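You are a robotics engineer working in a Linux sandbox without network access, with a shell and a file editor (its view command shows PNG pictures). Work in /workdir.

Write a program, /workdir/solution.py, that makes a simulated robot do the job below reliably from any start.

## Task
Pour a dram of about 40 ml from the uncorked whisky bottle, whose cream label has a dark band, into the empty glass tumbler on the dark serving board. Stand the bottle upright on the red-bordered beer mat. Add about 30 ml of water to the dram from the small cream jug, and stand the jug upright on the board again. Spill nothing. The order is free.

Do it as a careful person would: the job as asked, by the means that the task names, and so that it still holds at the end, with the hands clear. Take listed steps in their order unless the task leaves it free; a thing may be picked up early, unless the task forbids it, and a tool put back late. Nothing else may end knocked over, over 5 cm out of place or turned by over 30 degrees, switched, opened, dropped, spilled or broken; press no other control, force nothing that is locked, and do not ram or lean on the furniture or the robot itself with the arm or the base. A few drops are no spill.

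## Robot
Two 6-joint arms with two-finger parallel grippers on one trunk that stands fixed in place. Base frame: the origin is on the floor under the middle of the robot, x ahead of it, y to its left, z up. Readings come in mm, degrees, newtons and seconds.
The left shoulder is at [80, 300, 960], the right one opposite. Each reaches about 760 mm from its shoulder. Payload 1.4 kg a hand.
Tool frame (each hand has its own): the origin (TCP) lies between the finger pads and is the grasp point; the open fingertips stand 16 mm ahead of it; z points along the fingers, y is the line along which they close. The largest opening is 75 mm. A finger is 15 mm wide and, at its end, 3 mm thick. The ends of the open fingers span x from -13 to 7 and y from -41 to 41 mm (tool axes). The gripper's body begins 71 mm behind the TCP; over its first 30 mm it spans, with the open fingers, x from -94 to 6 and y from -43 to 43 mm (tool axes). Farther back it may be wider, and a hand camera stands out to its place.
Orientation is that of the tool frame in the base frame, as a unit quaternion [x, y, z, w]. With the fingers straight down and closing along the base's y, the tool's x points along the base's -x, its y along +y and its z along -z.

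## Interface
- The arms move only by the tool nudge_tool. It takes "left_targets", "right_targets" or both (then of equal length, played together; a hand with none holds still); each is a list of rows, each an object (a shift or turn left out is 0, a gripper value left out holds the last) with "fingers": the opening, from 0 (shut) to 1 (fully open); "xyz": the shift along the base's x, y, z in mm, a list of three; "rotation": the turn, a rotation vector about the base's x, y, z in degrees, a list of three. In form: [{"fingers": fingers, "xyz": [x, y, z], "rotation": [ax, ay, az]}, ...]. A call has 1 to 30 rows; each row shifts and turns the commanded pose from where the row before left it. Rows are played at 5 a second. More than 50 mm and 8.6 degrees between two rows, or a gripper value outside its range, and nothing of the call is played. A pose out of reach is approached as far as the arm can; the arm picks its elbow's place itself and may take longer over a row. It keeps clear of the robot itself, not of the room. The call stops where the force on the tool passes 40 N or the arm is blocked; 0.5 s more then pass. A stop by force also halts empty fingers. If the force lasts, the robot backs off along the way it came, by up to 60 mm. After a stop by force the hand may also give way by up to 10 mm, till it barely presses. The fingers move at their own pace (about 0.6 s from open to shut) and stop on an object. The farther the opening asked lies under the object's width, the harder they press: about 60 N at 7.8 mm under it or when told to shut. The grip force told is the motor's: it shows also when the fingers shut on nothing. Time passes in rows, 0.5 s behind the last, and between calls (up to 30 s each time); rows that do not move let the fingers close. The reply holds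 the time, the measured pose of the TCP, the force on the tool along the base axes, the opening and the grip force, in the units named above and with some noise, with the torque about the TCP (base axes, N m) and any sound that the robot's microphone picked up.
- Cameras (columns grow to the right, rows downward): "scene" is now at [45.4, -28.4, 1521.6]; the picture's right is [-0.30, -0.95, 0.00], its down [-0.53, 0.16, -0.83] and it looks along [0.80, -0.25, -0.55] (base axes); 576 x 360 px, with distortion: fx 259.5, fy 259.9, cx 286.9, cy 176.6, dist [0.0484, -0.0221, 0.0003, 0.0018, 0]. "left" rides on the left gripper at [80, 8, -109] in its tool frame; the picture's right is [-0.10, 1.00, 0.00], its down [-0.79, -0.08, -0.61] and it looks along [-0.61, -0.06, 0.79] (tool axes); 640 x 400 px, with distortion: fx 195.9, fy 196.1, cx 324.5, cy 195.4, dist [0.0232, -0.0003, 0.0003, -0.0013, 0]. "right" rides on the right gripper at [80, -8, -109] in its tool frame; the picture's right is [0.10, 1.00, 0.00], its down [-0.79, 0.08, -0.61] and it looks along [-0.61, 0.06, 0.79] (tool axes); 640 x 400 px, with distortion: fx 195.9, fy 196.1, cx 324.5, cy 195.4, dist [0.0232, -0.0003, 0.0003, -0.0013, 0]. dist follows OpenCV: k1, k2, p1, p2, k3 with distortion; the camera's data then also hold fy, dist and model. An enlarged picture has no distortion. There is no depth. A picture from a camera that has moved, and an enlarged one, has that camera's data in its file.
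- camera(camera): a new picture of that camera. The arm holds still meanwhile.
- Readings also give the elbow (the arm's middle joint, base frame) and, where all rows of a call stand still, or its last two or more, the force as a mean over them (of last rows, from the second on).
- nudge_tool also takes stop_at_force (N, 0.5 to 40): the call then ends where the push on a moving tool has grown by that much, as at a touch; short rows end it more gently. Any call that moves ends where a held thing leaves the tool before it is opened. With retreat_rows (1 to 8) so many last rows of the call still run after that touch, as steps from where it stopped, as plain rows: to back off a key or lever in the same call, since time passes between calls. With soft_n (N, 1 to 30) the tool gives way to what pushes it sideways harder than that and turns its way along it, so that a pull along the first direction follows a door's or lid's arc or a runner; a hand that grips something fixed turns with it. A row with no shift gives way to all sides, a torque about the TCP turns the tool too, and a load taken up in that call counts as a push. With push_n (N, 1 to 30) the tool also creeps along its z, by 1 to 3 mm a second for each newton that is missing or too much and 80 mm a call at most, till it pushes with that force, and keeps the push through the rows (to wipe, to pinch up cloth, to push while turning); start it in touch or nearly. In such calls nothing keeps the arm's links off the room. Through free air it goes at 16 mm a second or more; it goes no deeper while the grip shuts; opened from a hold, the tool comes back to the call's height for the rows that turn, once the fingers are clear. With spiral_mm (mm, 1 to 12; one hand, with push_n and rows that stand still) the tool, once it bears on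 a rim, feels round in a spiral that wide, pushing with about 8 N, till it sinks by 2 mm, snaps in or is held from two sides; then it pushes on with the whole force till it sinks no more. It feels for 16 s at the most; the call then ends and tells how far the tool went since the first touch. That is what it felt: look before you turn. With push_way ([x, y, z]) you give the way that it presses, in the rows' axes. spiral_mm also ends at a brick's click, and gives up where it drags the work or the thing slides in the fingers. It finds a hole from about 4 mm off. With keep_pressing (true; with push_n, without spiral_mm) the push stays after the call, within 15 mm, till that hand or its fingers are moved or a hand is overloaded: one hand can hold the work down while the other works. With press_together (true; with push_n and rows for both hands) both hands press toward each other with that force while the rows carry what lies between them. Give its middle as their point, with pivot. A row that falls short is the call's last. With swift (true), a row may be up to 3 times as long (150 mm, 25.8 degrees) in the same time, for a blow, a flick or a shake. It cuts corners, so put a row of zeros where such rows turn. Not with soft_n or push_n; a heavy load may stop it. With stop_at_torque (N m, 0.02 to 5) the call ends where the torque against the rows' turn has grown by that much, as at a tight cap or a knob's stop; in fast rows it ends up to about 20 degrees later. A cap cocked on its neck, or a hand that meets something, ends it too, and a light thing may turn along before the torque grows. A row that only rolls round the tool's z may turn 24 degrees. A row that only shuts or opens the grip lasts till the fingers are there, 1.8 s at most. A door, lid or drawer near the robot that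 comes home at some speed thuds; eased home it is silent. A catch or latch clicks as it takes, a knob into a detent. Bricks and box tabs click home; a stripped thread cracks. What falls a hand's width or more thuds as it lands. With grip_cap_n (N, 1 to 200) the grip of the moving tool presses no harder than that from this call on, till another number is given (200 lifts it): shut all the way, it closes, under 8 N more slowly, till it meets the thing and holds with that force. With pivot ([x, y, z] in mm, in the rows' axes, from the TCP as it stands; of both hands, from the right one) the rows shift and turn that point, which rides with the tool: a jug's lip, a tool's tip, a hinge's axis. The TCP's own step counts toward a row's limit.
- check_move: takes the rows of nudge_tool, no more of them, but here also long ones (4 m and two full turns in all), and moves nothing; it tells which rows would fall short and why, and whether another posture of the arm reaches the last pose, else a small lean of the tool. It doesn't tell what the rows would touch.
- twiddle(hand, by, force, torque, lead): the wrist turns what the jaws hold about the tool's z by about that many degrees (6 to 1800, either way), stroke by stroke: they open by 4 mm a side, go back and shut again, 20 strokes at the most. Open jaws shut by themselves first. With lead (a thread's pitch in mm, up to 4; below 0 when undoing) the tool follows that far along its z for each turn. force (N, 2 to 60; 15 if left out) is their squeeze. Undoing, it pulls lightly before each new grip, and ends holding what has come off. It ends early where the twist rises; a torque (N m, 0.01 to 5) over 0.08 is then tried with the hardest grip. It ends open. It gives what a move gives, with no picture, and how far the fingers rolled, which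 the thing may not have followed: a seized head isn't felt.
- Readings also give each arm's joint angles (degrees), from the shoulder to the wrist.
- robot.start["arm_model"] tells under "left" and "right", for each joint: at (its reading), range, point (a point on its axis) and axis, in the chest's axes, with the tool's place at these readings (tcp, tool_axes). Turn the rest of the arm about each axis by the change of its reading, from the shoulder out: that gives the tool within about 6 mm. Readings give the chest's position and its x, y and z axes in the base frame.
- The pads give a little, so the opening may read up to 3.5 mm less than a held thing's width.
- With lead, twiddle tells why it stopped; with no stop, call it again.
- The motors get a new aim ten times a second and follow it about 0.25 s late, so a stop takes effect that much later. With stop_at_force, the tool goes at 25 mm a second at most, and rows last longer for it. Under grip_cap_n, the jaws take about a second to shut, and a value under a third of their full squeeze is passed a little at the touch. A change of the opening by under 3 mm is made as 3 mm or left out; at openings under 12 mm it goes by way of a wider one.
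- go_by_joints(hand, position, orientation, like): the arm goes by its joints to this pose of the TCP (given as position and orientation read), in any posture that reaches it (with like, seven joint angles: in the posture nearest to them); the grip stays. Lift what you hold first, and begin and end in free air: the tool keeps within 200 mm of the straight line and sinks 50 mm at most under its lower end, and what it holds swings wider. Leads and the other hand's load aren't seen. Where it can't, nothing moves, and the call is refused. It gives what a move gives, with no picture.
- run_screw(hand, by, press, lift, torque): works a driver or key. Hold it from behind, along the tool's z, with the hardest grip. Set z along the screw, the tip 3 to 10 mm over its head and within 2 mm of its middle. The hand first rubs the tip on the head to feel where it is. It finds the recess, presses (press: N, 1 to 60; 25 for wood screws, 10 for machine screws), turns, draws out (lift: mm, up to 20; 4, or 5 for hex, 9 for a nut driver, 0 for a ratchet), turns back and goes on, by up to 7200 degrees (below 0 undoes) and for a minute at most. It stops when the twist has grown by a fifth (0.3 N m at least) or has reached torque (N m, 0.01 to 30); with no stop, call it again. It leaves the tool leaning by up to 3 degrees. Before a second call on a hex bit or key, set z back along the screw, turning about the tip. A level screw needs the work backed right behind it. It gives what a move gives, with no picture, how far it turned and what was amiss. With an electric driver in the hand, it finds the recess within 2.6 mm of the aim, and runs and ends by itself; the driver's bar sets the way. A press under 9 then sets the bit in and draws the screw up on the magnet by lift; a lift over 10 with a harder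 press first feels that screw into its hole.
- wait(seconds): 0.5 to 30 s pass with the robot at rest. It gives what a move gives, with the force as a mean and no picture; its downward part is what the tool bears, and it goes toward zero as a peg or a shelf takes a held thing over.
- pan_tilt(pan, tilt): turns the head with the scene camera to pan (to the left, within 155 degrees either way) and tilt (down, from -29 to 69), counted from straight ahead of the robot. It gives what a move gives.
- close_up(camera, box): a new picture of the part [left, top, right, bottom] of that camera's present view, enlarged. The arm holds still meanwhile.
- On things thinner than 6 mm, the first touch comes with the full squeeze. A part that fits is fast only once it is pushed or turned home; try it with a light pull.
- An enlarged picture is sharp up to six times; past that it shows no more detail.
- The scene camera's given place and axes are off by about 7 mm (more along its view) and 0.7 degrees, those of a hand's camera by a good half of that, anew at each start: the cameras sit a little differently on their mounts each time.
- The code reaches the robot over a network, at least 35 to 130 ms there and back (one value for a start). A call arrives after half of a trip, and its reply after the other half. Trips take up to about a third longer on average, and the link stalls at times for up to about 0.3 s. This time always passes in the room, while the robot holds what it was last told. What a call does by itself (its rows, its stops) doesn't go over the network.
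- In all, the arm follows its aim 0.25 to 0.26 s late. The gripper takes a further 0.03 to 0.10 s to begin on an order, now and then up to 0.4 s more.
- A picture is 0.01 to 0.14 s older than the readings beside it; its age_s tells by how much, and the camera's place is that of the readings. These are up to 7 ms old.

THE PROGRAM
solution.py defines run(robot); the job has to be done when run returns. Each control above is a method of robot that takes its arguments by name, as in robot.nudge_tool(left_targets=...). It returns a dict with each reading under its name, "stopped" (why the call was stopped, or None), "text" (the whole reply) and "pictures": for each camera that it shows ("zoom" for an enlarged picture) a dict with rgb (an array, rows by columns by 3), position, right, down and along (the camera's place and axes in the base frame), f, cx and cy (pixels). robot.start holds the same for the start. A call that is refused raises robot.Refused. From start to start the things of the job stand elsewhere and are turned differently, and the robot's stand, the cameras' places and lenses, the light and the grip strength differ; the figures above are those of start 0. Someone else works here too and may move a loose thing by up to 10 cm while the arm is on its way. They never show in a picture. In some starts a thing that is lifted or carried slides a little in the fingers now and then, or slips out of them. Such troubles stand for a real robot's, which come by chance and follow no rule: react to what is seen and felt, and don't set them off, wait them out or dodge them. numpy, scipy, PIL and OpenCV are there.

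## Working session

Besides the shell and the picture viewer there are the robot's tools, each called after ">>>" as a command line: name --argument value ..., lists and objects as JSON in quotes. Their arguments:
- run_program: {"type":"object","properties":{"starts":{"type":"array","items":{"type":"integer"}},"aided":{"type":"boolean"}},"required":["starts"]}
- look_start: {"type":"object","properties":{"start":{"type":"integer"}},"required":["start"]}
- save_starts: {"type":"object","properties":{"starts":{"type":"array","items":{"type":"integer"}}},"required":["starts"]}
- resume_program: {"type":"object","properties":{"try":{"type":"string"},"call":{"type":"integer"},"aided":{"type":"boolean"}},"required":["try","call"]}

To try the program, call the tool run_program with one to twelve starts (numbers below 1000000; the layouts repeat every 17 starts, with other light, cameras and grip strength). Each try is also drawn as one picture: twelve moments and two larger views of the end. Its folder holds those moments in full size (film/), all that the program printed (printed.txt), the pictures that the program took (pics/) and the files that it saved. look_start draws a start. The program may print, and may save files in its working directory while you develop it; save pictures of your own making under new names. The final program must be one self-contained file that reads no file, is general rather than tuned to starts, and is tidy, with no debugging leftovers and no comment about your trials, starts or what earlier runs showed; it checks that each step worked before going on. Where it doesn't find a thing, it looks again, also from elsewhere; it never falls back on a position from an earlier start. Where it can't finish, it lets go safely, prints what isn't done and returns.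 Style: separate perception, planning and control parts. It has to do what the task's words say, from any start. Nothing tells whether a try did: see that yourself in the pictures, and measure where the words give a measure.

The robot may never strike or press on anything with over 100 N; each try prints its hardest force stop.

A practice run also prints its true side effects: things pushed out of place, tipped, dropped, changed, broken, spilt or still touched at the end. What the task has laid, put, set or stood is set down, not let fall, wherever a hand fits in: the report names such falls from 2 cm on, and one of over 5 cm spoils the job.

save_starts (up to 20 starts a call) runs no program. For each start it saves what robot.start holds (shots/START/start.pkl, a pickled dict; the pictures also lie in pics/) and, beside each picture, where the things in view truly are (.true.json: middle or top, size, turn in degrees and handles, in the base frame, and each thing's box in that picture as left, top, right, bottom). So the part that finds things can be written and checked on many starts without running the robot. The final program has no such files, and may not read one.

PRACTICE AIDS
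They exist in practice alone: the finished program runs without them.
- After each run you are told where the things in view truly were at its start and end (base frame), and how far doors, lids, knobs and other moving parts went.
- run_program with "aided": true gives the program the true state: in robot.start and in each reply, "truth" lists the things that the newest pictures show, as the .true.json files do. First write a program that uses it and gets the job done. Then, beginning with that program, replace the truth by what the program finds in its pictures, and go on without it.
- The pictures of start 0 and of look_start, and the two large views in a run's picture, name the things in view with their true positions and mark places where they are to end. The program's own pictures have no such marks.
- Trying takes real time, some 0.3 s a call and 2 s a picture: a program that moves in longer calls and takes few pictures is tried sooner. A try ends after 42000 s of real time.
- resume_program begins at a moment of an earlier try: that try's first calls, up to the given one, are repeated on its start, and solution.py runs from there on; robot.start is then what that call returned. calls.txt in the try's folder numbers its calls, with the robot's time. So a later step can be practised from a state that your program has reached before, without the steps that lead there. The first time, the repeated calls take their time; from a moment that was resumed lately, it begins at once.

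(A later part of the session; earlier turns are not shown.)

```bash
cd /workdir; cat src/f_control.py src/g_job.py
```

```text
# ======================================================================================
# Control
# ======================================================================================

class Arm:
    """Moves one hand to true poses, making up for the soft joints' sag and friction."""

    def __init__(self, robot, world, side):
        self.robot, self.world, self.side = robot, world, side
        self.hand = world.hands[side]
        self.command = self.hand.chain.hand(self.hand.joints)
        self.bias = np.zeros(6)         # what the joints were last seen to miss their aim by
        self.empty_bias = self.bias
        self.moving = np.zeros(6)       # the way each joint last went
        self.reached_in = False         # whether something may stand between the fingers

    def _play(self, rows):
        for first in range(0, len(rows), 30):
            reply = self.robot.nudge_tool(**{self.side + "_targets": rows[first:first + 30]})
            self.world.read(reply)
            if reply["stopped"]:
                self.command = self.hand.chain.hand(self.hand.joints)
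            self._check_hold()
            if reply["stopped"]:
                raise Trouble(f"the {self.side} hand was {reply['stopped']}")

    def _check_hold(self):
        name = self.hand.held
        if name and self.hand.opening < VESSELS[name].width[0]:
            self._unload()
            raise Trouble(f"the {name} slipped out of the fingers")

    def _unload(self):
        self.hand.held, self.hand.weight = None, 0.0
        self.moving, self.bias = np.zeros(6), self.empty_bias

    def follow(self, poses, weight=None, rest=2, touching=False):
        """Go through the poses, one a row, while the load that is borne changes to weight."""
        hand = self.hand
        joints, reached = hand.joints_for(poses), hand.joints
        weight = hand.weight if weight is None else weight
        weights = np.linspace(hand.weight, weight, len(poses) + 1)[1:]
        sags = weights[:, None] * hand.sag(joints)
        rows = []
        for aim, load, sag in zip(joints - hand.flex * sags, weights, sags):
            moves = np.abs(aim - reached) > 0.07
            self.moving = np.where(moves, np.sign(aim - reached), self.moving)
            reached = np.where(moves, aim, reached)
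            lead = FRICTION * (1 + 0.07 * load * np.array([0, 1, 1, 1, 0, 0])) * self.moving
            for step in line(self.command, hand.chain.hand(aim + lead - sag - self.bias), 45, 8):
                change = gap(self.command, step).tolist()
                rows.append({"xyz": change[:3], "rotation": change[3:]})
                self.command = step
        hand.weight = weight
        self._play(rows + [{}] * rest)
        if rest and not touching:
            self.bias = self.bias + np.clip(0.8 * (hand.joints - reached), -3, 3)

    def go(self, *corners, pace=1.0, **how):
        pace *= 0.7 if self.hand.held else 1.0
        route = [self.hand.pose, *corners]
        self.follow(np.vstack([line(a, b, 35 * pace, 7 * pace, eased=True)
                               for a, b in zip(route, route[1:])]), **how)

    def settle(self, goal, within=1.5):
        for _ in range(5):
            miss = gap(self.hand.pose, goal)
            if length(miss[:3]) < within and length(miss[3:]) < 0.4 * within:
                return
            self.go(goal, pace=0.4)
        if length(gap(self.hand.pose, goal)[:3]) > within + 5:
            raise Trouble(f"the {self.side} hand does not get to its aim")

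    def travel(self, goal, within=4.0, check=None):
        """Go to the goal by a free way; stop for the check a hand's breadth before it."""
        if length(gap(self.hand.pose, goal)) < within:
            return
        route = plan_route(self.world, self.side, goal)
        if check:
            leg, halt = next((k, p) for k, ends in enumerate(zip([self.hand.pose, *route], route))
                             for p in line(*ends, 10, 90) if length(gap(p, goal)[:3]) < 90)
            self.go(*route[:leg], halt)
            check()
            route = route[leg:]
        self.go(*route)
        self.settle(goal, within)

    def rise_from_start(self):
        """Come up from in front of the counter's edge."""
        park = park_pose(self.hand)
        self.go(hand_pose((285, place_of(park)[1], 960), 0, 90), park)

    def grip(self, vessel, grip, lift):
        """Shut the fingers on a vessel that stands between them, and lift it."""
        hand = self.hand
        self._play([{"fingers": 0.8}, {"fingers": 0.0}, {}])
        if not vessel.width[0] <= hand.opening <= vessel.width[1]:
            raise Trouble(f"the fingers did not shut on the {vessel.name}'s body")
        del self.world.things[vessel.name]
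        hand.held, hand.grip, self.empty_bias = vessel.name, grip, self.bias
        start = hand.pose
        self.follow(line(start, shifted(start, 5 * UP), 1, 1), weight=vessel.weight, rest=0)
        self.go(shifted(start, lift * UP), pace=0.4)
        sag = hand.sag(hand.joints)
        more = sag @ (self.bias - self.empty_bias) / (sag @ sag)
        hand.weight, self.bias = hand.weight + more / 0.8, self.bias - more * sag
        self.settle(shifted(start, lift * UP), 4)

    def set_down(self, stand):
        """Lower the load till the surface has taken its weight over."""
        hand = self.hand
        goal = stand @ inverse(hand.grip)
        near = shifted(goal, 8 * UP)
        self.go(near, pace=0.3)
        self.settle(near)
        self.follow(line(near, goal, 1.5, 1), rest=0)
        self.bias = (self.bias + self.empty_bias) / 2
        self.follow(line(goal, shifted(goal, -1.5 * UP), 0.2, 1), weight=0.0, touching=True)
        rest = hand.pose @ hand.grip
        if abs(gap(rest, stand)[2]) > 12 or lean_of(rest) > 6:
            raise Trouble(f"the {hand.held} does not come to stand")

    def release(self):
        """Open the fingers and draw them back."""
        self._unload()
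        self.follow(self.hand.pose[None], rest=0)
        self._play([{"fingers": 1.0}, {}])
        self.go(backed_off(self.hand.pose, STAND_OFF), pace=0.35)
        self.reached_in = False


class Dispenser:
    """Tilts a vessel over the tumbler step by step, as the gauge tells."""

    RUN_ON = 0.9        # seconds for which the flow lasts once the tilting back is ordered
    STEP_TIME = 1.3     # seconds that a step takes
    NEAR_ENOUGH = 3.0

    def __init__(self, arm, eyes, gauge, pour):
        self.arm, self.eyes, self.gauge, self.pour = arm, eyes, gauge, pour
        self.tilt = self.tracked_at = pour.vessel.first_tilt

    def _hold(self, tilt):
        return self.pour.pose(self.arm.world.pose_of("tumbler"), tilt) @ inverse(self.arm.hand.grip)

    def _tilt_to(self, tilt, step, rise=0.0):
        tilts = np.linspace(self.tilt, tilt, int(abs(tilt - self.tilt) / step) + 2)[1:]
        self.tilt = tilt
        self.arm.follow(shifted(self._hold(tilts), rise * UP))

    def _aim(self):
        self.eyes.track(self.arm.side)
        self.arm.settle(self._hold(self.tilt), 3)
        self.tracked_at = self.tilt

    def _run_till(self, target):
        """Tilt on till the tumbler will hold the target once the flow has run out."""
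        vessel = self.pour.vessel
        for picture in count(1):
            volume, growth = self.gauge.filling()
            if growth is None:
                if abs(self.tilt - self.tracked_at) > 8:
                    self._aim()
                step = vessel.tilt_step
            elif volume + growth * self.RUN_ON >= target:
                return
            elif picture % 3 or volume + growth * (self.RUN_ON + self.STEP_TIME) >= target:
                continue
            else:
                step = vessel.tilt_step * (0.6 if growth < 3 else 0.2)
            if self.tilt >= vessel.last_tilt:
                raise Trouble(f"no more comes out of the {vessel.name}")
            self._tilt_to(self.tilt + step, 2)

    def fill_to(self, target):
        """Pour, measure and top up; the vessel ends tilted back in any case."""
        try:
            self._aim()
            while self.gauge.calm() < target - self.NEAR_ENOUGH:
                self._run_till(target)
                self._tilt_to(self.tilt - 7, 4, rise=3)
        finally:
            if self.arm.hand.held:
                self._tilt_to(self.pour.vessel.first_tilt, 2.5, rise=8)


# ======================================================================================
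# The job
# ======================================================================================

class Job:
    MOST_ROUNDS = 22

    def __init__(self, robot):
        self.world = World(robot.start)
        self.eyes = Eyes(robot, self.world)
        self.arms = {side: Arm(robot, self.world, side) for side in self.world.hands}
        self.poured = set()
        self.water_mark = None      # the volume at which there is enough water
        self.homes = {}             # where things stood when they were first taken

    def work(self):
        """Look, do the first thing that is left, and so on till nothing is."""
        for _ in range(self.MOST_ROUNDS):
            try:
                self.look_round()
                left = self.left_to_do()
                if not left:
                    print("The dram is poured and watered; the bottle and the jug are put away.")
                    return
                next(iter(left.values()))()
            except Trouble as trouble:
                print(f"Looking again, as {trouble}.")
        self.give_up()

    def left_to_do(self):
        steps = {}
        if WHISKY not in self.poured:
            steps["pour the whisky"] = partial(self.serve, WHISKY)
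        if not self.stands_on("bottle", "mat", MAT_SIZE, 34):
            steps["stand the bottle on the beer mat"] = partial(self.put_away, WHISKY)
        if WATER not in self.poured:
            steps["add the water"] = partial(self.serve, WATER)
        if not self.stands_on("jug", "board", BOARD_SIZE, 25):
            steps["stand the jug on the board"] = partial(self.put_away, WATER)
        if not self.tumbler_is_home():
            steps["put the tumbler back"] = partial(self.put_away, GLASS)
        return steps

    def stands_on(self, name, base, size, margin):
        things = self.world.things
        if name not in things or base not in things:
            return False
        place = place_of(inverse(things[base]) @ things[name])
        return bool(np.all(np.abs(place[:2]) < np.divide(size[:2], 2) - margin))

    def tumbler_is_home(self):
        at = self.world.things.get("tumbler")
        return at is not None and length(gap(at, self.homes.get("tumbler", at))[:3]) < LEEWAY

    def busy_arm(self):
        return next((arm for arm in self.arms.values() if arm.hand.held), None)

    def clear_hands(self):
        for arm in sorted(self.arms.values(), key=lambda a: place_of(a.hand.pose)[0]):
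            if arm.reached_in and not arm.hand.held:
                arm.release()
            arm.travel(park_pose(arm.hand), within=25)

    def look_round(self):
        if self.eyes.scene_camera is None:
            for arm in self.arms.values():
                arm.rise_from_start()
            self.eyes.aim_head(0, 42)
        self.clear_hands()
        self.eyes.survey()
        for side in self.arms:
            self.eyes.locate(side)

    def find(self, name):
        """A thing's pose; what the head has not seen is sought with the hands' cameras."""
        for arm in self.arms.values():
            if not self.world.knows(name) and not arm.hand.held:
                self.eyes.seek_missing(self.eyes.panorama(arm.side))
        return self.world.pose_of(name)

    def serve(self, vessel):
        """Pour from a vessel and put it away, or make one move that prepares for that."""
        world, arm = self.world, self.busy_arm()
        tumbler = self.find("tumbler")
        self.find(vessel.name)
        if not arm:
            fetch = plan_fetch(world, vessel)
            take = fetch or plan_take(world, vessel, to_pour=True)
            arm = self.pick_up(GLASS if fetch else vessel, take)
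            if take.move_to is not None:
                self.stand(arm, take.move_to)
                return
        hand = arm.hand
        if hand.held == vessel.name and best_pour(world, hand, vessel, hand.grip, tumbler)[1]:
            self.pour(vessel, arm)
        self.put_away(VESSELS[hand.held])

    def pick_up(self, vessel, take):
        arm, world = self.arms[take.side], self.world
        world.things[vessel.name] = take.at

        def sight(*cameras):
            self.eyes.locate(take.side)
            self.eyes.confirm(vessel.name, take.side, *cameras)
            return world.things[vessel.name] @ inverse(take.grip)

        arm.travel(backed_off(take.at @ inverse(take.grip), STAND_OFF), check=partial(sight, "scene"))
        for distance in (45, 0):
            goal = backed_off(sight(), distance)
            arm.reached_in = distance == 0
            arm.go(goal, pace=0.3)
            arm.settle(goal)
        at = world.things[vessel.name]
        self.homes.setdefault(vessel.name, at)
        arm.grip(vessel, inverse(arm.hand.pose) @ at, LIFT if take.move_to is None else LOW_LIFT)
        self.eyes.track(take.side)
        return arm

    def pour(self, vessel, arm):
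        world, hand = self.world, arm.hand
        watcher = next(other for other in self.arms.values() if other is not arm)

        def sight():
            self.eyes.locate(watcher.side)
            self.eyes.confirm("tumbler", watcher.side, "scene")

        pour = plan_pour(world, hand, vessel)
        watcher.travel(plan_watch(world, watcher.hand, hand, pour), check=sight)
        sight()
        start = pour.pose(world.pose_of("tumbler"), vessel.first_tilt) @ inverse(hand.grip)
        arm.travel(shifted(start, 12 * UP), check=sight)
        sight()
        gauge = Gauge(self.eyes, watcher.side)
        if vessel is WATER and self.water_mark is None:
            if gauge.calm() < DRAM_ML / 2:
                raise Trouble("the dram is not seen in the tumbler")
            self.water_mark = gauge.calm_volume + WATER_ML
        target = DRAM_ML if vessel is WHISKY else self.water_mark
        Dispenser(arm, self.eyes, gauge, pour).fill_to(target)
        self.poured.add(vessel)
        print(f"The tumbler holds {gauge.calm_volume:.0f} ml after pouring from the {vessel.name}.")

    def put_away(self, vessel):
        arm = self.busy_arm()
        if arm:
            vessel = VESSELS[arm.hand.held]
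        self.find(vessel.name)
        if vessel is WHISKY:
            if not self.world.knows("mat"):
                self.look_round()
            stands = stands_at(carry(self.find("mat"), MAT_SIZE[2] * UP), -100)
        elif vessel is WATER:
            stands = board_stands(self.world, self.homes.get("jug"))
        else:
            stands = stands_at(place_of(self.homes["tumbler"]), yaw_of(self.homes["tumbler"]))
        arm = arm or self.pick_up(vessel, plan_return(self.world, vessel, stands))
        self.stand(arm, plan_stand(self.world, arm.hand, stands))

    def stand(self, arm, stand):
        world, hand = self.world, arm.hand
        height = np.clip(gap(stand, hand.pose @ hand.grip)[2], LOW_LIFT, LIFT)
        arm.travel(shifted(stand, height * UP) @ inverse(hand.grip))
        self.eyes.track(arm.side)
        if hand.held == "bottle":
            self.eyes.confirm("mat", "scene", "left", "right")
        arm.set_down(stand)
        world.things[hand.held] = stand
        arm.release()

    def give_up(self):
        print("Not done: " + "; ".join(self.left_to_do()) + ".")


def run(robot):
    Job(robot).work()
```

```bash
cd /workdir; cat src/c_view.py src/c2_world.py
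```

```text
# ======================================================================================
# Perception: pictures, and fitting outlines to them
# ======================================================================================

class View:
    """A picture with its camera; the camera's pose has x right, y down and z ahead."""

    def __init__(self, rgb, camera, focal, centre, dist=None):
        self.rgb, self.camera, self.dist = np.asarray(rgb), camera, dist
        self.focal, self.centre = np.asarray(focal, float), np.asarray(centre, float)
        self.size = np.array(self.rgb.shape[1::-1])
        self.free = np.ones(self.rgb.shape[:2], np.float32)
        self.screens = None     # gives, for a thing's name, the obstacles that may hide it
        self._edges = {}

    @classmethod
    def of(cls, picture):
        axes = np.stack([picture[k] for k in ("right", "down", "along")], 1)
        dist = np.array(picture["dist"], float) if "dist" in picture else None
        return cls(picture["rgb"], pose(picture["position"], turn(turn_of(axes))),
                   (picture["f"], picture.get("fy", picture["f"])),
                   (picture["cx"], picture["cy"]), dist)

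    @property
    def eye(self):
        return place_of(self.camera)

    def pixels(self, local):
        """Pixels of points in the camera's own frame."""
        depth = np.maximum(local[..., 2], 1.0)
        x, y = local[..., 0] / depth, local[..., 1] / depth
        if self.dist is not None:
            k1, k2, p1, p2 = self.dist[:4].tolist()
            x, y = np.clip(x, -3, 3), np.clip(y, -3, 3)
            r2 = np.minimum(x * x + y * y, 4.0)
            gain = 1 + k1 * r2 + k2 * r2 * r2
            x, y = (x * gain + 2 * p1 * x * y + p2 * (r2 + 2 * x * x),
                    y * gain + 2 * p2 * x * y + p1 * (r2 + 2 * y * y))
        (fx, fy), (cx, cy) = self.focal.tolist(), self.centre.tolist()
        return np.stack([fx * x + cx, fy * y + cy], -1)

    def project(self, points):
        return self.pixels((np.asarray(points, float) - self.eye) @ axes_of(self.camera))

    def rays(self, pixels):
        flat = (np.asarray(pixels, float) - self.centre) / self.focal
        if self.dist is not None:
            flat = cv2.undistortPoints(flat.reshape(-1, 1, 2), np.eye(3),
                                       self.dist).reshape(flat.shape)
        ahead = np.concatenate([flat, np.ones_like(flat[..., :1])], -1)
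        return unit(ahead) @ axes_of(self.camera).T

    def edges(self, blur):
        """Edge directions as doubled angles (two channels), evened out for contrast."""
        if not self._edges:
            shade = cv2.GaussianBlur(np.log(self.rgb.astype(np.float32) + 14), (0, 0), 0.8)
            gx = cv2.Scharr(shade, -1, 1, 0, scale=1 / 32)
            gy = cv2.Scharr(shade, -1, 0, 1, scale=1 / 32)
            xx, yy, xy = (gx * gx).sum(2), (gy * gy).sum(2), (gx * gy).sum(2)
            weight = self.free / (xx + yy + 0.06 ** 2)
            self._edges[0] = np.dstack([(xx - yy) * weight, 2 * xy * weight])
        blur = round(1.5 ** round(np.log(max(blur, 0.7)) / np.log(1.5)), 2)
        if blur not in self._edges:
            self._edges[blur] = cv2.GaussianBlur(self._edges[0], (0, 0), blur)
        return self._edges[blur]

    def match(self, outline, poses, blur_mm=0.0):
        """How well each point of an outline lies on an edge (-1 to 1), for each of the poses."""
        seen = (inverse(self.camera) @ poses.reshape(-1, 4, 4)).astype(np.float32)
        points, ways = outline[:, :3].astype(np.float32), outline[:, 3:].astype(np.float32)
        edges = self.edges(blur_mm * self.focal[0] / np.median(length(carry(seen[0], points))))
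        scores = []
        for part in np.array_split(seen, 1 + len(seen) // 500):
            spin = np.swapaxes(axes_of(part), 1, 2)
            local = points @ spin + place_of(part)[:, None]
            at = self.pixels(local)
            du, dv = np.moveaxis(self.pixels(local + ways @ spin) - at, -1, 0)
            found = sample(edges, at)
            scores.append((found[..., 0] * (dv * dv - du * du) - found[..., 1] * 2 * du * dv)
                          / (du * du + dv * dv + 1e-6))
        return np.vstack(scores)


def sample(image, pixels):
    return cv2.remap(image, np.clip(pixels, -9, 9000).astype(np.float32), None, cv2.INTER_LINEAR)


def outline_in(view, name, at):
    return KINDS[name].outline(carry(inverse(at), view.eye))


def shown_outline(view, name, at):
    """The part of a thing's outline that the view can show, and its share of the whole."""
    outline = outline_in(view, name, at)
    points = carry(at, outline[:, :3])
    shown = sample(view.free, view.project(points)[None])[0] > 0.99
    if view.screens and shown.any():
        shown[shown] = ~view.screens(name).hide(view.eye, points[shown])
    return outline[shown], shown.mean()


def climb(score, spread, rounds=14, count=240):
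    """Maximise score(candidates, width) about zero by the cross-entropy method.

    width falls from 1 towards 0 as the search narrows.
    """
    random = np.random.default_rng(1)
    spread = np.asarray(spread, float)
    middle, cover = np.zeros(len(spread)), np.eye(len(spread))
    for k in range(rounds):
        tries = random.multivariate_normal(middle, cover, count * (3 if k == 0 else 1))
        tries[0] = middle
        best = tries[np.argsort(-score(tries * spread, 0.7 ** k))[:count // 10]]
        cover = 0.25 * cover + 0.75 * (best - middle).T @ (best - middle) / len(best)
        middle = best.mean(0)
    return middle * spread


@dataclass
class Fit:
    pose: np.ndarray
    score: float        # how well the shown edges match, up to 1
    share: float        # of the outline that is shown, summed over the views


def fit(views, name, guess, spread, pull=0.002):
    """The pose near guess at which a thing fits the views best.

    spread gives the expected error: three shifts, and three turns about the thing's middle.
    """
    spread = np.asarray(spread, float)
    about = carry(guess, KINDS[name].height / 2 * UP)
    found = np.zeros(6)
    for part in (1.0, 0.2):
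        shown = [(v, *shown_outline(v, name, nudged(guess, found, about))) for v in views]
        shown = [entry for entry in shown if entry[2] > 0.08]
        if not shown:
            return Fit(guess, 0.0, 0.0)

        def agreement(steps, blur):
            poses = nudged(guess, found + steps, about)
            return np.hstack([v.match(o, poses, blur) for v, o, _ in shown]).mean(1)

        def score(steps, width):
            far = (((found + steps) / np.maximum(spread, 1e-6)) ** 2).sum(1)
            return agreement(steps, 0.4 * width * part * spread[:3].max()) - pull * far

        found = found + climb(score, spread * part, rounds=10)
    return Fit(nudged(guess, found, about), agreement(np.zeros(6), 0.3)[0],
               sum(entry[2] for entry in shown))


def search(view, name, places, yaws=(0.0,), grid=5.0):
    """The best fit of a standing thing among grid places."""
    cells = np.unique(np.floor(places[:, :2] / 60), axis=0, return_inverse=True)[1].ravel()
    leads = []
    for cell in range(cells.max() + 1):
        here = places[cells == cell]
        best = []
        for yaw in yaws:
            outline = outline_in(view, name, standing(here.mean(0), yaw))[::2]
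            poses = standing(here, yaw)
            scores = view.match(outline, poses, 0.35 * grid).mean(1)
            best.append((scores.max(), poses[scores.argmax()]))
        leads.append(max(best, key=lambda lead: lead[0]))
    leads.sort(key=lambda lead: -lead[0])
    spread = (0.6 * grid, 0.6 * grid, 0, 0, 0, 0.5 * (yaws[1] - yaws[0]) if len(yaws) > 1 else 0)
    fits = [fit([view], name, lead, spread) for _, lead in leads[:4]]
    return max(fits, key=lambda f: f.score * np.sqrt(f.share))


def stitch(tiles):
    """One view made of several that were taken from the same place."""
    first = tiles[0]
    frame = np.array([(0, 0), (1, 0), (1, 1), (0, 1)], np.float32)
    corners = np.array([first.project(t.eye + 500 * t.rays(frame * t.size)) for t in tiles])
    origin = np.floor(corners.min((0, 1)))
    size = tuple((corners.max((0, 1)) - origin).astype(int).tolist())
    total = 0.0
    for tile, quad in zip(tiles, corners - origin):
        feather = np.outer(*(np.bartlett(n + 2)[1:-1] for n in tile.size[::-1]))[..., None]
        layer = np.dstack([tile.rgb * feather, feather]).astype(np.float32)
        warp = cv2.getPerspectiveTransform((frame * tile.size).astype(np.float32),
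                                           quad.astype(np.float32))
        total = total + cv2.warpPerspective(layer, warp, size)
    rgb = total[..., :3] / np.maximum(total[..., 3:], 1e-9)
    return View(rgb, first.camera, first.focal, first.centre - origin)


def grid_on(frame, x_span, y_span, z, step=5.0):
    """Places on a level grid laid out in the frame of a standing thing."""
    x, y = np.meshgrid(np.arange(*x_span, step), np.arange(*y_span, step))
    places = carry(frame, np.stack([x.ravel(), y.ravel(), 0 * x.ravel()], 1))
    places[:, 2] = z
    return places


def square_up(view, room_yaw, span):
    """The turn of the camera that makes the room's straight edges level or plumb.

    Gives the turn (a rotation vector) and its information matrix, in degrees.
    """
    grey = (np.sqrt(view.rgb.mean(2) / 255) * 255).astype(np.uint8)
    found = cv2.createLineSegmentDetector(cv2.LSD_REFINE_STD, 0.8, 0.6, 1.2).detect(grey)[0]
    if found is None:
        return np.zeros(3), np.zeros((3, 3))
    ends = found.reshape(-1, 2, 2)
    size = length(ends[:, 0] - ends[:, 1])
    keep = (size > 15) & (sample(view.free, ends.mean(1)[None])[0] > 0.5)
    if keep.sum() < 12:
        return np.zeros(3), np.zeros((3, 3))
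    rays, size = view.rays(ends[keep]), size[keep]
    normals = unit(np.cross(rays[:, 0], rays[:, 1]))
    room = turn(room_yaw * UP)
    lever = np.sqrt(1.001 - (unit(rays.sum(1)) @ room) ** 2)
    steps = [np.arange(-s, s + 0.1, 1.25) if s > 1 else [0.0] for s in span]
    tries = turn(np.stack(np.meshgrid(*steps), -1).reshape(-1, 3))
    misses = (np.abs(normals @ np.swapaxes(tries, 1, 2) @ room) / lever).min(2)
    spin = tries[(np.exp(-(misses / 0.022) ** 2) @ np.minimum(size, 100)).argmax()]
    noise, each = 0.35 / size + 0.002, np.arange(len(size))
    for _ in range(12):
        turned = normals @ spin.T
        misses = turned @ room / lever
        axis = np.abs(misses).argmin(1)
        miss = misses[each, axis]
        slope = np.radians(np.cross(turned, room.T[axis])) / lever[each, axis][:, None]
        weighted = slope.T / (noise * (1 + (miss / (2 * noise)) ** 2)) ** 2
        spin = turn(-np.linalg.solve(weighted @ slope + 0.03 * np.eye(3), weighted @ miss)) @ spin
    return turn_of(spin), weighted @ slope


# ======================================================================================
# Perception: what is known about the hands and the room
# ======================================================================================
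# Moving bodies are covered by balls: rows of x, y, z and radius.

def moved_balls(p, balls):
    centres = carry(p, balls[:, :3])
    return np.concatenate([centres, np.broadcast_to(balls[:, 3:], centres[..., :1].shape)], -1)


def gripper_balls(opening):
    slices = ((14, -3, 3), (7, -9, 3), (0, -16, 4.5), (-7, -23, 6), (-14, -27, 7.5),
              (-22, -31, 10), (-32, -37, 14), (-44, -48, 19), (-58, -66, 24))
    fingers = [(x, side * (opening + thick) / 2, z, thick / 2)
               for z, top, thick in slices for side in (1, -1)
               for x in np.linspace(top + thick / 2, 7 - thick / 2, 3)]
    fingers += [(3, side * (opening / 2 + y), -62, 5) for y in (4, 21) for side in (1, -1)]
    body = [(x, y, -86, 20) for x in (-76, -44, -12) for y in (-32, 0, 32)]
    motor = [(-44, 0, z, 35) for z in (-120, -150, -180)]
    camera = [(83, 0, -113, 20), (52, 0, -116, 10), (30, 0, -116, 10), (10, 0, -116, 10)]
    return np.array(fingers + body + motor + camera)


def arm_balls(chain, joints):
    frames = chain.frames(joints)
    forearm = np.array([(0, 0, 0, 50)] + [(x, 0, 55, 38) for x in np.linspace(45, 245, 5)])
    wrist = np.array([(74, 0, 55, 36), (35, 0, 35, 34)], float)
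    return np.concatenate([moved_balls(frames[..., 2, :, :], forearm),
                           moved_balls(frames[..., 3, :, :], wrist)], -2)


@cache
def handle_and_spout():
    core = stroke([(-r, 0, z) for r, z in JUG_HANDLE], 6)[:, :3]
    spout = [(34, 0, 82.5, 4.5), (30, 7, 82, 5), (30, -7, 82, 5), (29, 0, 76, 5)]
    return np.vstack([np.c_[core, np.full(len(core), JUG_HANDLE_RADIUS + 0.5)], spout])


@cache
def vessel_balls(name):
    radii, heights = np.transpose({"bottle": BOTTLE, "jug": JUG, "tumbler": TUMBLER}[name])
    levels = np.linspace(radii[0], heights[-1] - radii[-1], int(heights[-1] / 17))
    balls = [(0, 0, z, np.interp(z, heights, radii)) for z in levels]
    for z, size in ((9, 9), (heights[-1] - 3, 3)):
        around = compass(np.arange(0, 360, 36.0)) * (np.interp(z, heights, radii) - size + 1)
        balls += [(x, y, z, size) for x, y, _ in around]
    return np.vstack([balls, handle_and_spout()]) if name == "jug" else np.array(balls)


STEPPED = {"bottle": ((32.5, 190), (22, 215), (15, 274)), "dasher": ((21, 70), (14, 104), (4, 124))}


@dataclass
class Obstacles:
    frame: np.ndarray = field(default_factory=pose)     # that the boxes are given in
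    boxes: list = field(default_factory=list)           # low and high corners
    posts: list = field(default_factory=list)           # x, y, z of the top, radius
    balls: list = field(default_factory=list)

    def distance(self, points):
        flat = points.reshape(-1, 3)
        nearest = np.full(len(flat), 1000.0)
        local = carry(inverse(self.frame), flat)
        for low, high in self.boxes:
            nearest = np.minimum(nearest, np.maximum(low - local, local - high).max(1))
        for x, y, top, radius in self.posts:
            out, over = np.hypot(flat[:, 0] - x, flat[:, 1] - y) - radius, flat[:, 2] - top
            nearest = np.minimum(nearest, np.where(np.minimum(out, over) > 0, np.hypot(out, over),
                                                   np.maximum(out, over)))
        for balls in self.balls:
            for part in np.array_split(np.arange(len(flat)), 1 + len(flat) // 20000):
                gaps = cdist(flat[part], balls[:, :3]) - balls[:, 3]
                nearest[part] = np.minimum(nearest[part], gaps.min(1))
        return nearest.reshape(points.shape[:-1])

    def clearance(self, balls):
        return (self.distance(balls[..., :3]) - balls[..., 3]).min(-1)

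    def sight_gap(self, eye, points):
        """How near the lines of sight to the points pass by an obstacle."""
        along = np.linspace(0.08, 0.95, 50)[:, None, None] ** 1.7
        return self.distance(points + along * (eye - points)).min(0)

    def hide(self, eye, points):
        return self.sight_gap(eye, points) < 3.0


class Hand:
    """What is known about one hand: its readings, their error, and what it holds.

    The error is a Kalman filter's estimate of six joint offsets, a shift of the whole arm and
    the share by which the arm sags more under a load than the readings tell.
    """

    def __init__(self, side, reply):
        self.side = side
        root = np.add(reply["chest position"], (60, 300 if side == "left" else -300, 0))
        self.chain = Chain(root)
        self.error = np.r_[np.zeros(9), 0.1]
        self.cover = np.diag([0.9, 0.6, 0.9, 2.0, 1.7, 2.8, 7.0, 7.0, 5.0, 0.06]) ** 2
        self.joints = self.opening = None
        self.mount = None       # the camera's pose in the tool frame
        self.held = None        # the name of what it holds
        self.grip = None        # the pose of that in the tool frame
        self.weight = 0.0       # the part of its weight that the hand bears
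        self.read(reply)

    def read(self, reply):
        axes = Rotation.from_quat(reply[self.side + "_orientation"]).as_matrix()
        joints = self.chain.joints(pose(reply[self.side + "_position"], axes))
        if self.joints is not None:
            self.doubt(length(joints - self.joints) / 40)
        self.joints, self.opening = joints, reply[self.side + "_opening"]

    def doubt(self, amount):
        drift = np.array([0.1, 0.1, 0.1, 0.25, 0.3, 0.3, 1, 1, 1, 0])
        self.cover = self.cover + amount * np.diag(drift ** 2)

    def sag(self, joints):
        """The joints' give under one newton of the load."""
        if not self.held:
            return np.zeros_like(joints)
        middle = carry(self.grip, 0.4 * KINDS[self.held].height * UP)
        levers = np.degrees(self.chain.jacobian(joints, middle)[..., 2, :]) / 1000
        return -np.degrees(levers / STIFFNESS)

    @property
    def flex(self):
        return self.error[9]

    @property
    def pose(self):
        joints = self.joints + self.error[:6] + self.flex * self.weight * self.sag(self.joints)
        return shifted(self.chain.hand(joints), self.error[6:9])

    def joints_for(self, poses):
        """The readings at which the empty hand truly has these poses."""
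        return self.chain.joints(shifted(poses, -self.error[6:9])) - self.error[:6]

    def _slope(self):
        jacobian = self.chain.jacobian(self.joints + self.error[:6], place_of(self.mount))
        return np.c_[jacobian, np.eye(6)[:, :3], jacobian @ self.sag(self.joints) * self.weight]

    def camera_spread(self):
        slope = self._slope()
        return np.sqrt(np.diag(slope @ self.cover @ slope.T))

    def correct(self, change, information):
        """Take in a measured shift and turn of the camera."""
        slope = self._slope()
        self.cover = inverse(inverse(self.cover) + slope.T @ information @ slope)
        self.error = self.error + self.cover @ slope.T @ information @ change

    def balls(self, poses, opening=None, held=None, grip=None):
        """Balls on the arm, the hand and its load; as they are now, unless told otherwise."""
        if opening is None:
            opening, held, grip = self.opening, self.held, self.grip
        carried = gripper_balls(opening)
        if held:
            carried = np.vstack([carried, moved_balls(grip, vessel_balls(held))])
        return np.concatenate([moved_balls(poses, carried),
                               arm_balls(self.chain, self.chain.joints(poses))], -2)


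class World:
    """The hands, and the poses of the things that stand about."""

    def __init__(self, reply):
        self.hands = {side: Hand(side, reply) for side in ("left", "right")}
        self.things = {}
        self.room_yaw = 0.0
        self.time = reply["time_s"]

    def read(self, reply):
        self.time = reply["time_s"]
        for hand in self.hands.values():
            hand.read(reply)

    def knows(self, name):
        return name in self.things or any(hand.held == name for hand in self.hands.values())

    def pose_of(self, name):
        for hand in self.hands.values():
            if hand.held == name:
                return hand.pose @ hand.grip
        if name not in self.things:
            raise Trouble(f"the {name} was not found")
        return self.things[name]

    def obstacles(self, *without):
        """Everything in the way, but for the named things, hands or "furniture"."""
        found = Obstacles()
        if "furniture" not in without and "board" in self.things:
            x, y, z = np.multiply(BOARD_SIZE, (0.5, 0.5, 1))
            found.frame = self.things["board"]
            found.boxes = [((-x, -y, -50), (x, y, z)),                      # board
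                           ((-x - 55, -2000, -900), (900, 2000, 0)),        # counter
                           ((x + 35, -2000, 0), (900, 2000, 2000)),         # back bar
                           ((-x, -2000, 0), (900, -y - 10, 130))]           # row of glasses
        for name, at in self.things.items():
            if name not in without + ("board", "mat"):
                steps = STEPPED.get(name, [(KINDS[name].radius, KINDS[name].height)])
                found.posts += [(*carry(at, top * UP), radius) for radius, top in steps]
                if name == "jug":
                    found.balls.append(moved_balls(at, handle_and_spout()))
        for side, hand in self.hands.items():
            if side not in without:
                found.balls.append(hand.balls(hand.pose, hand.opening))
            if hand.held and hand.held not in without:
                found.balls.append(moved_balls(hand.pose @ hand.grip, vessel_balls(hand.held)))
        return found
```

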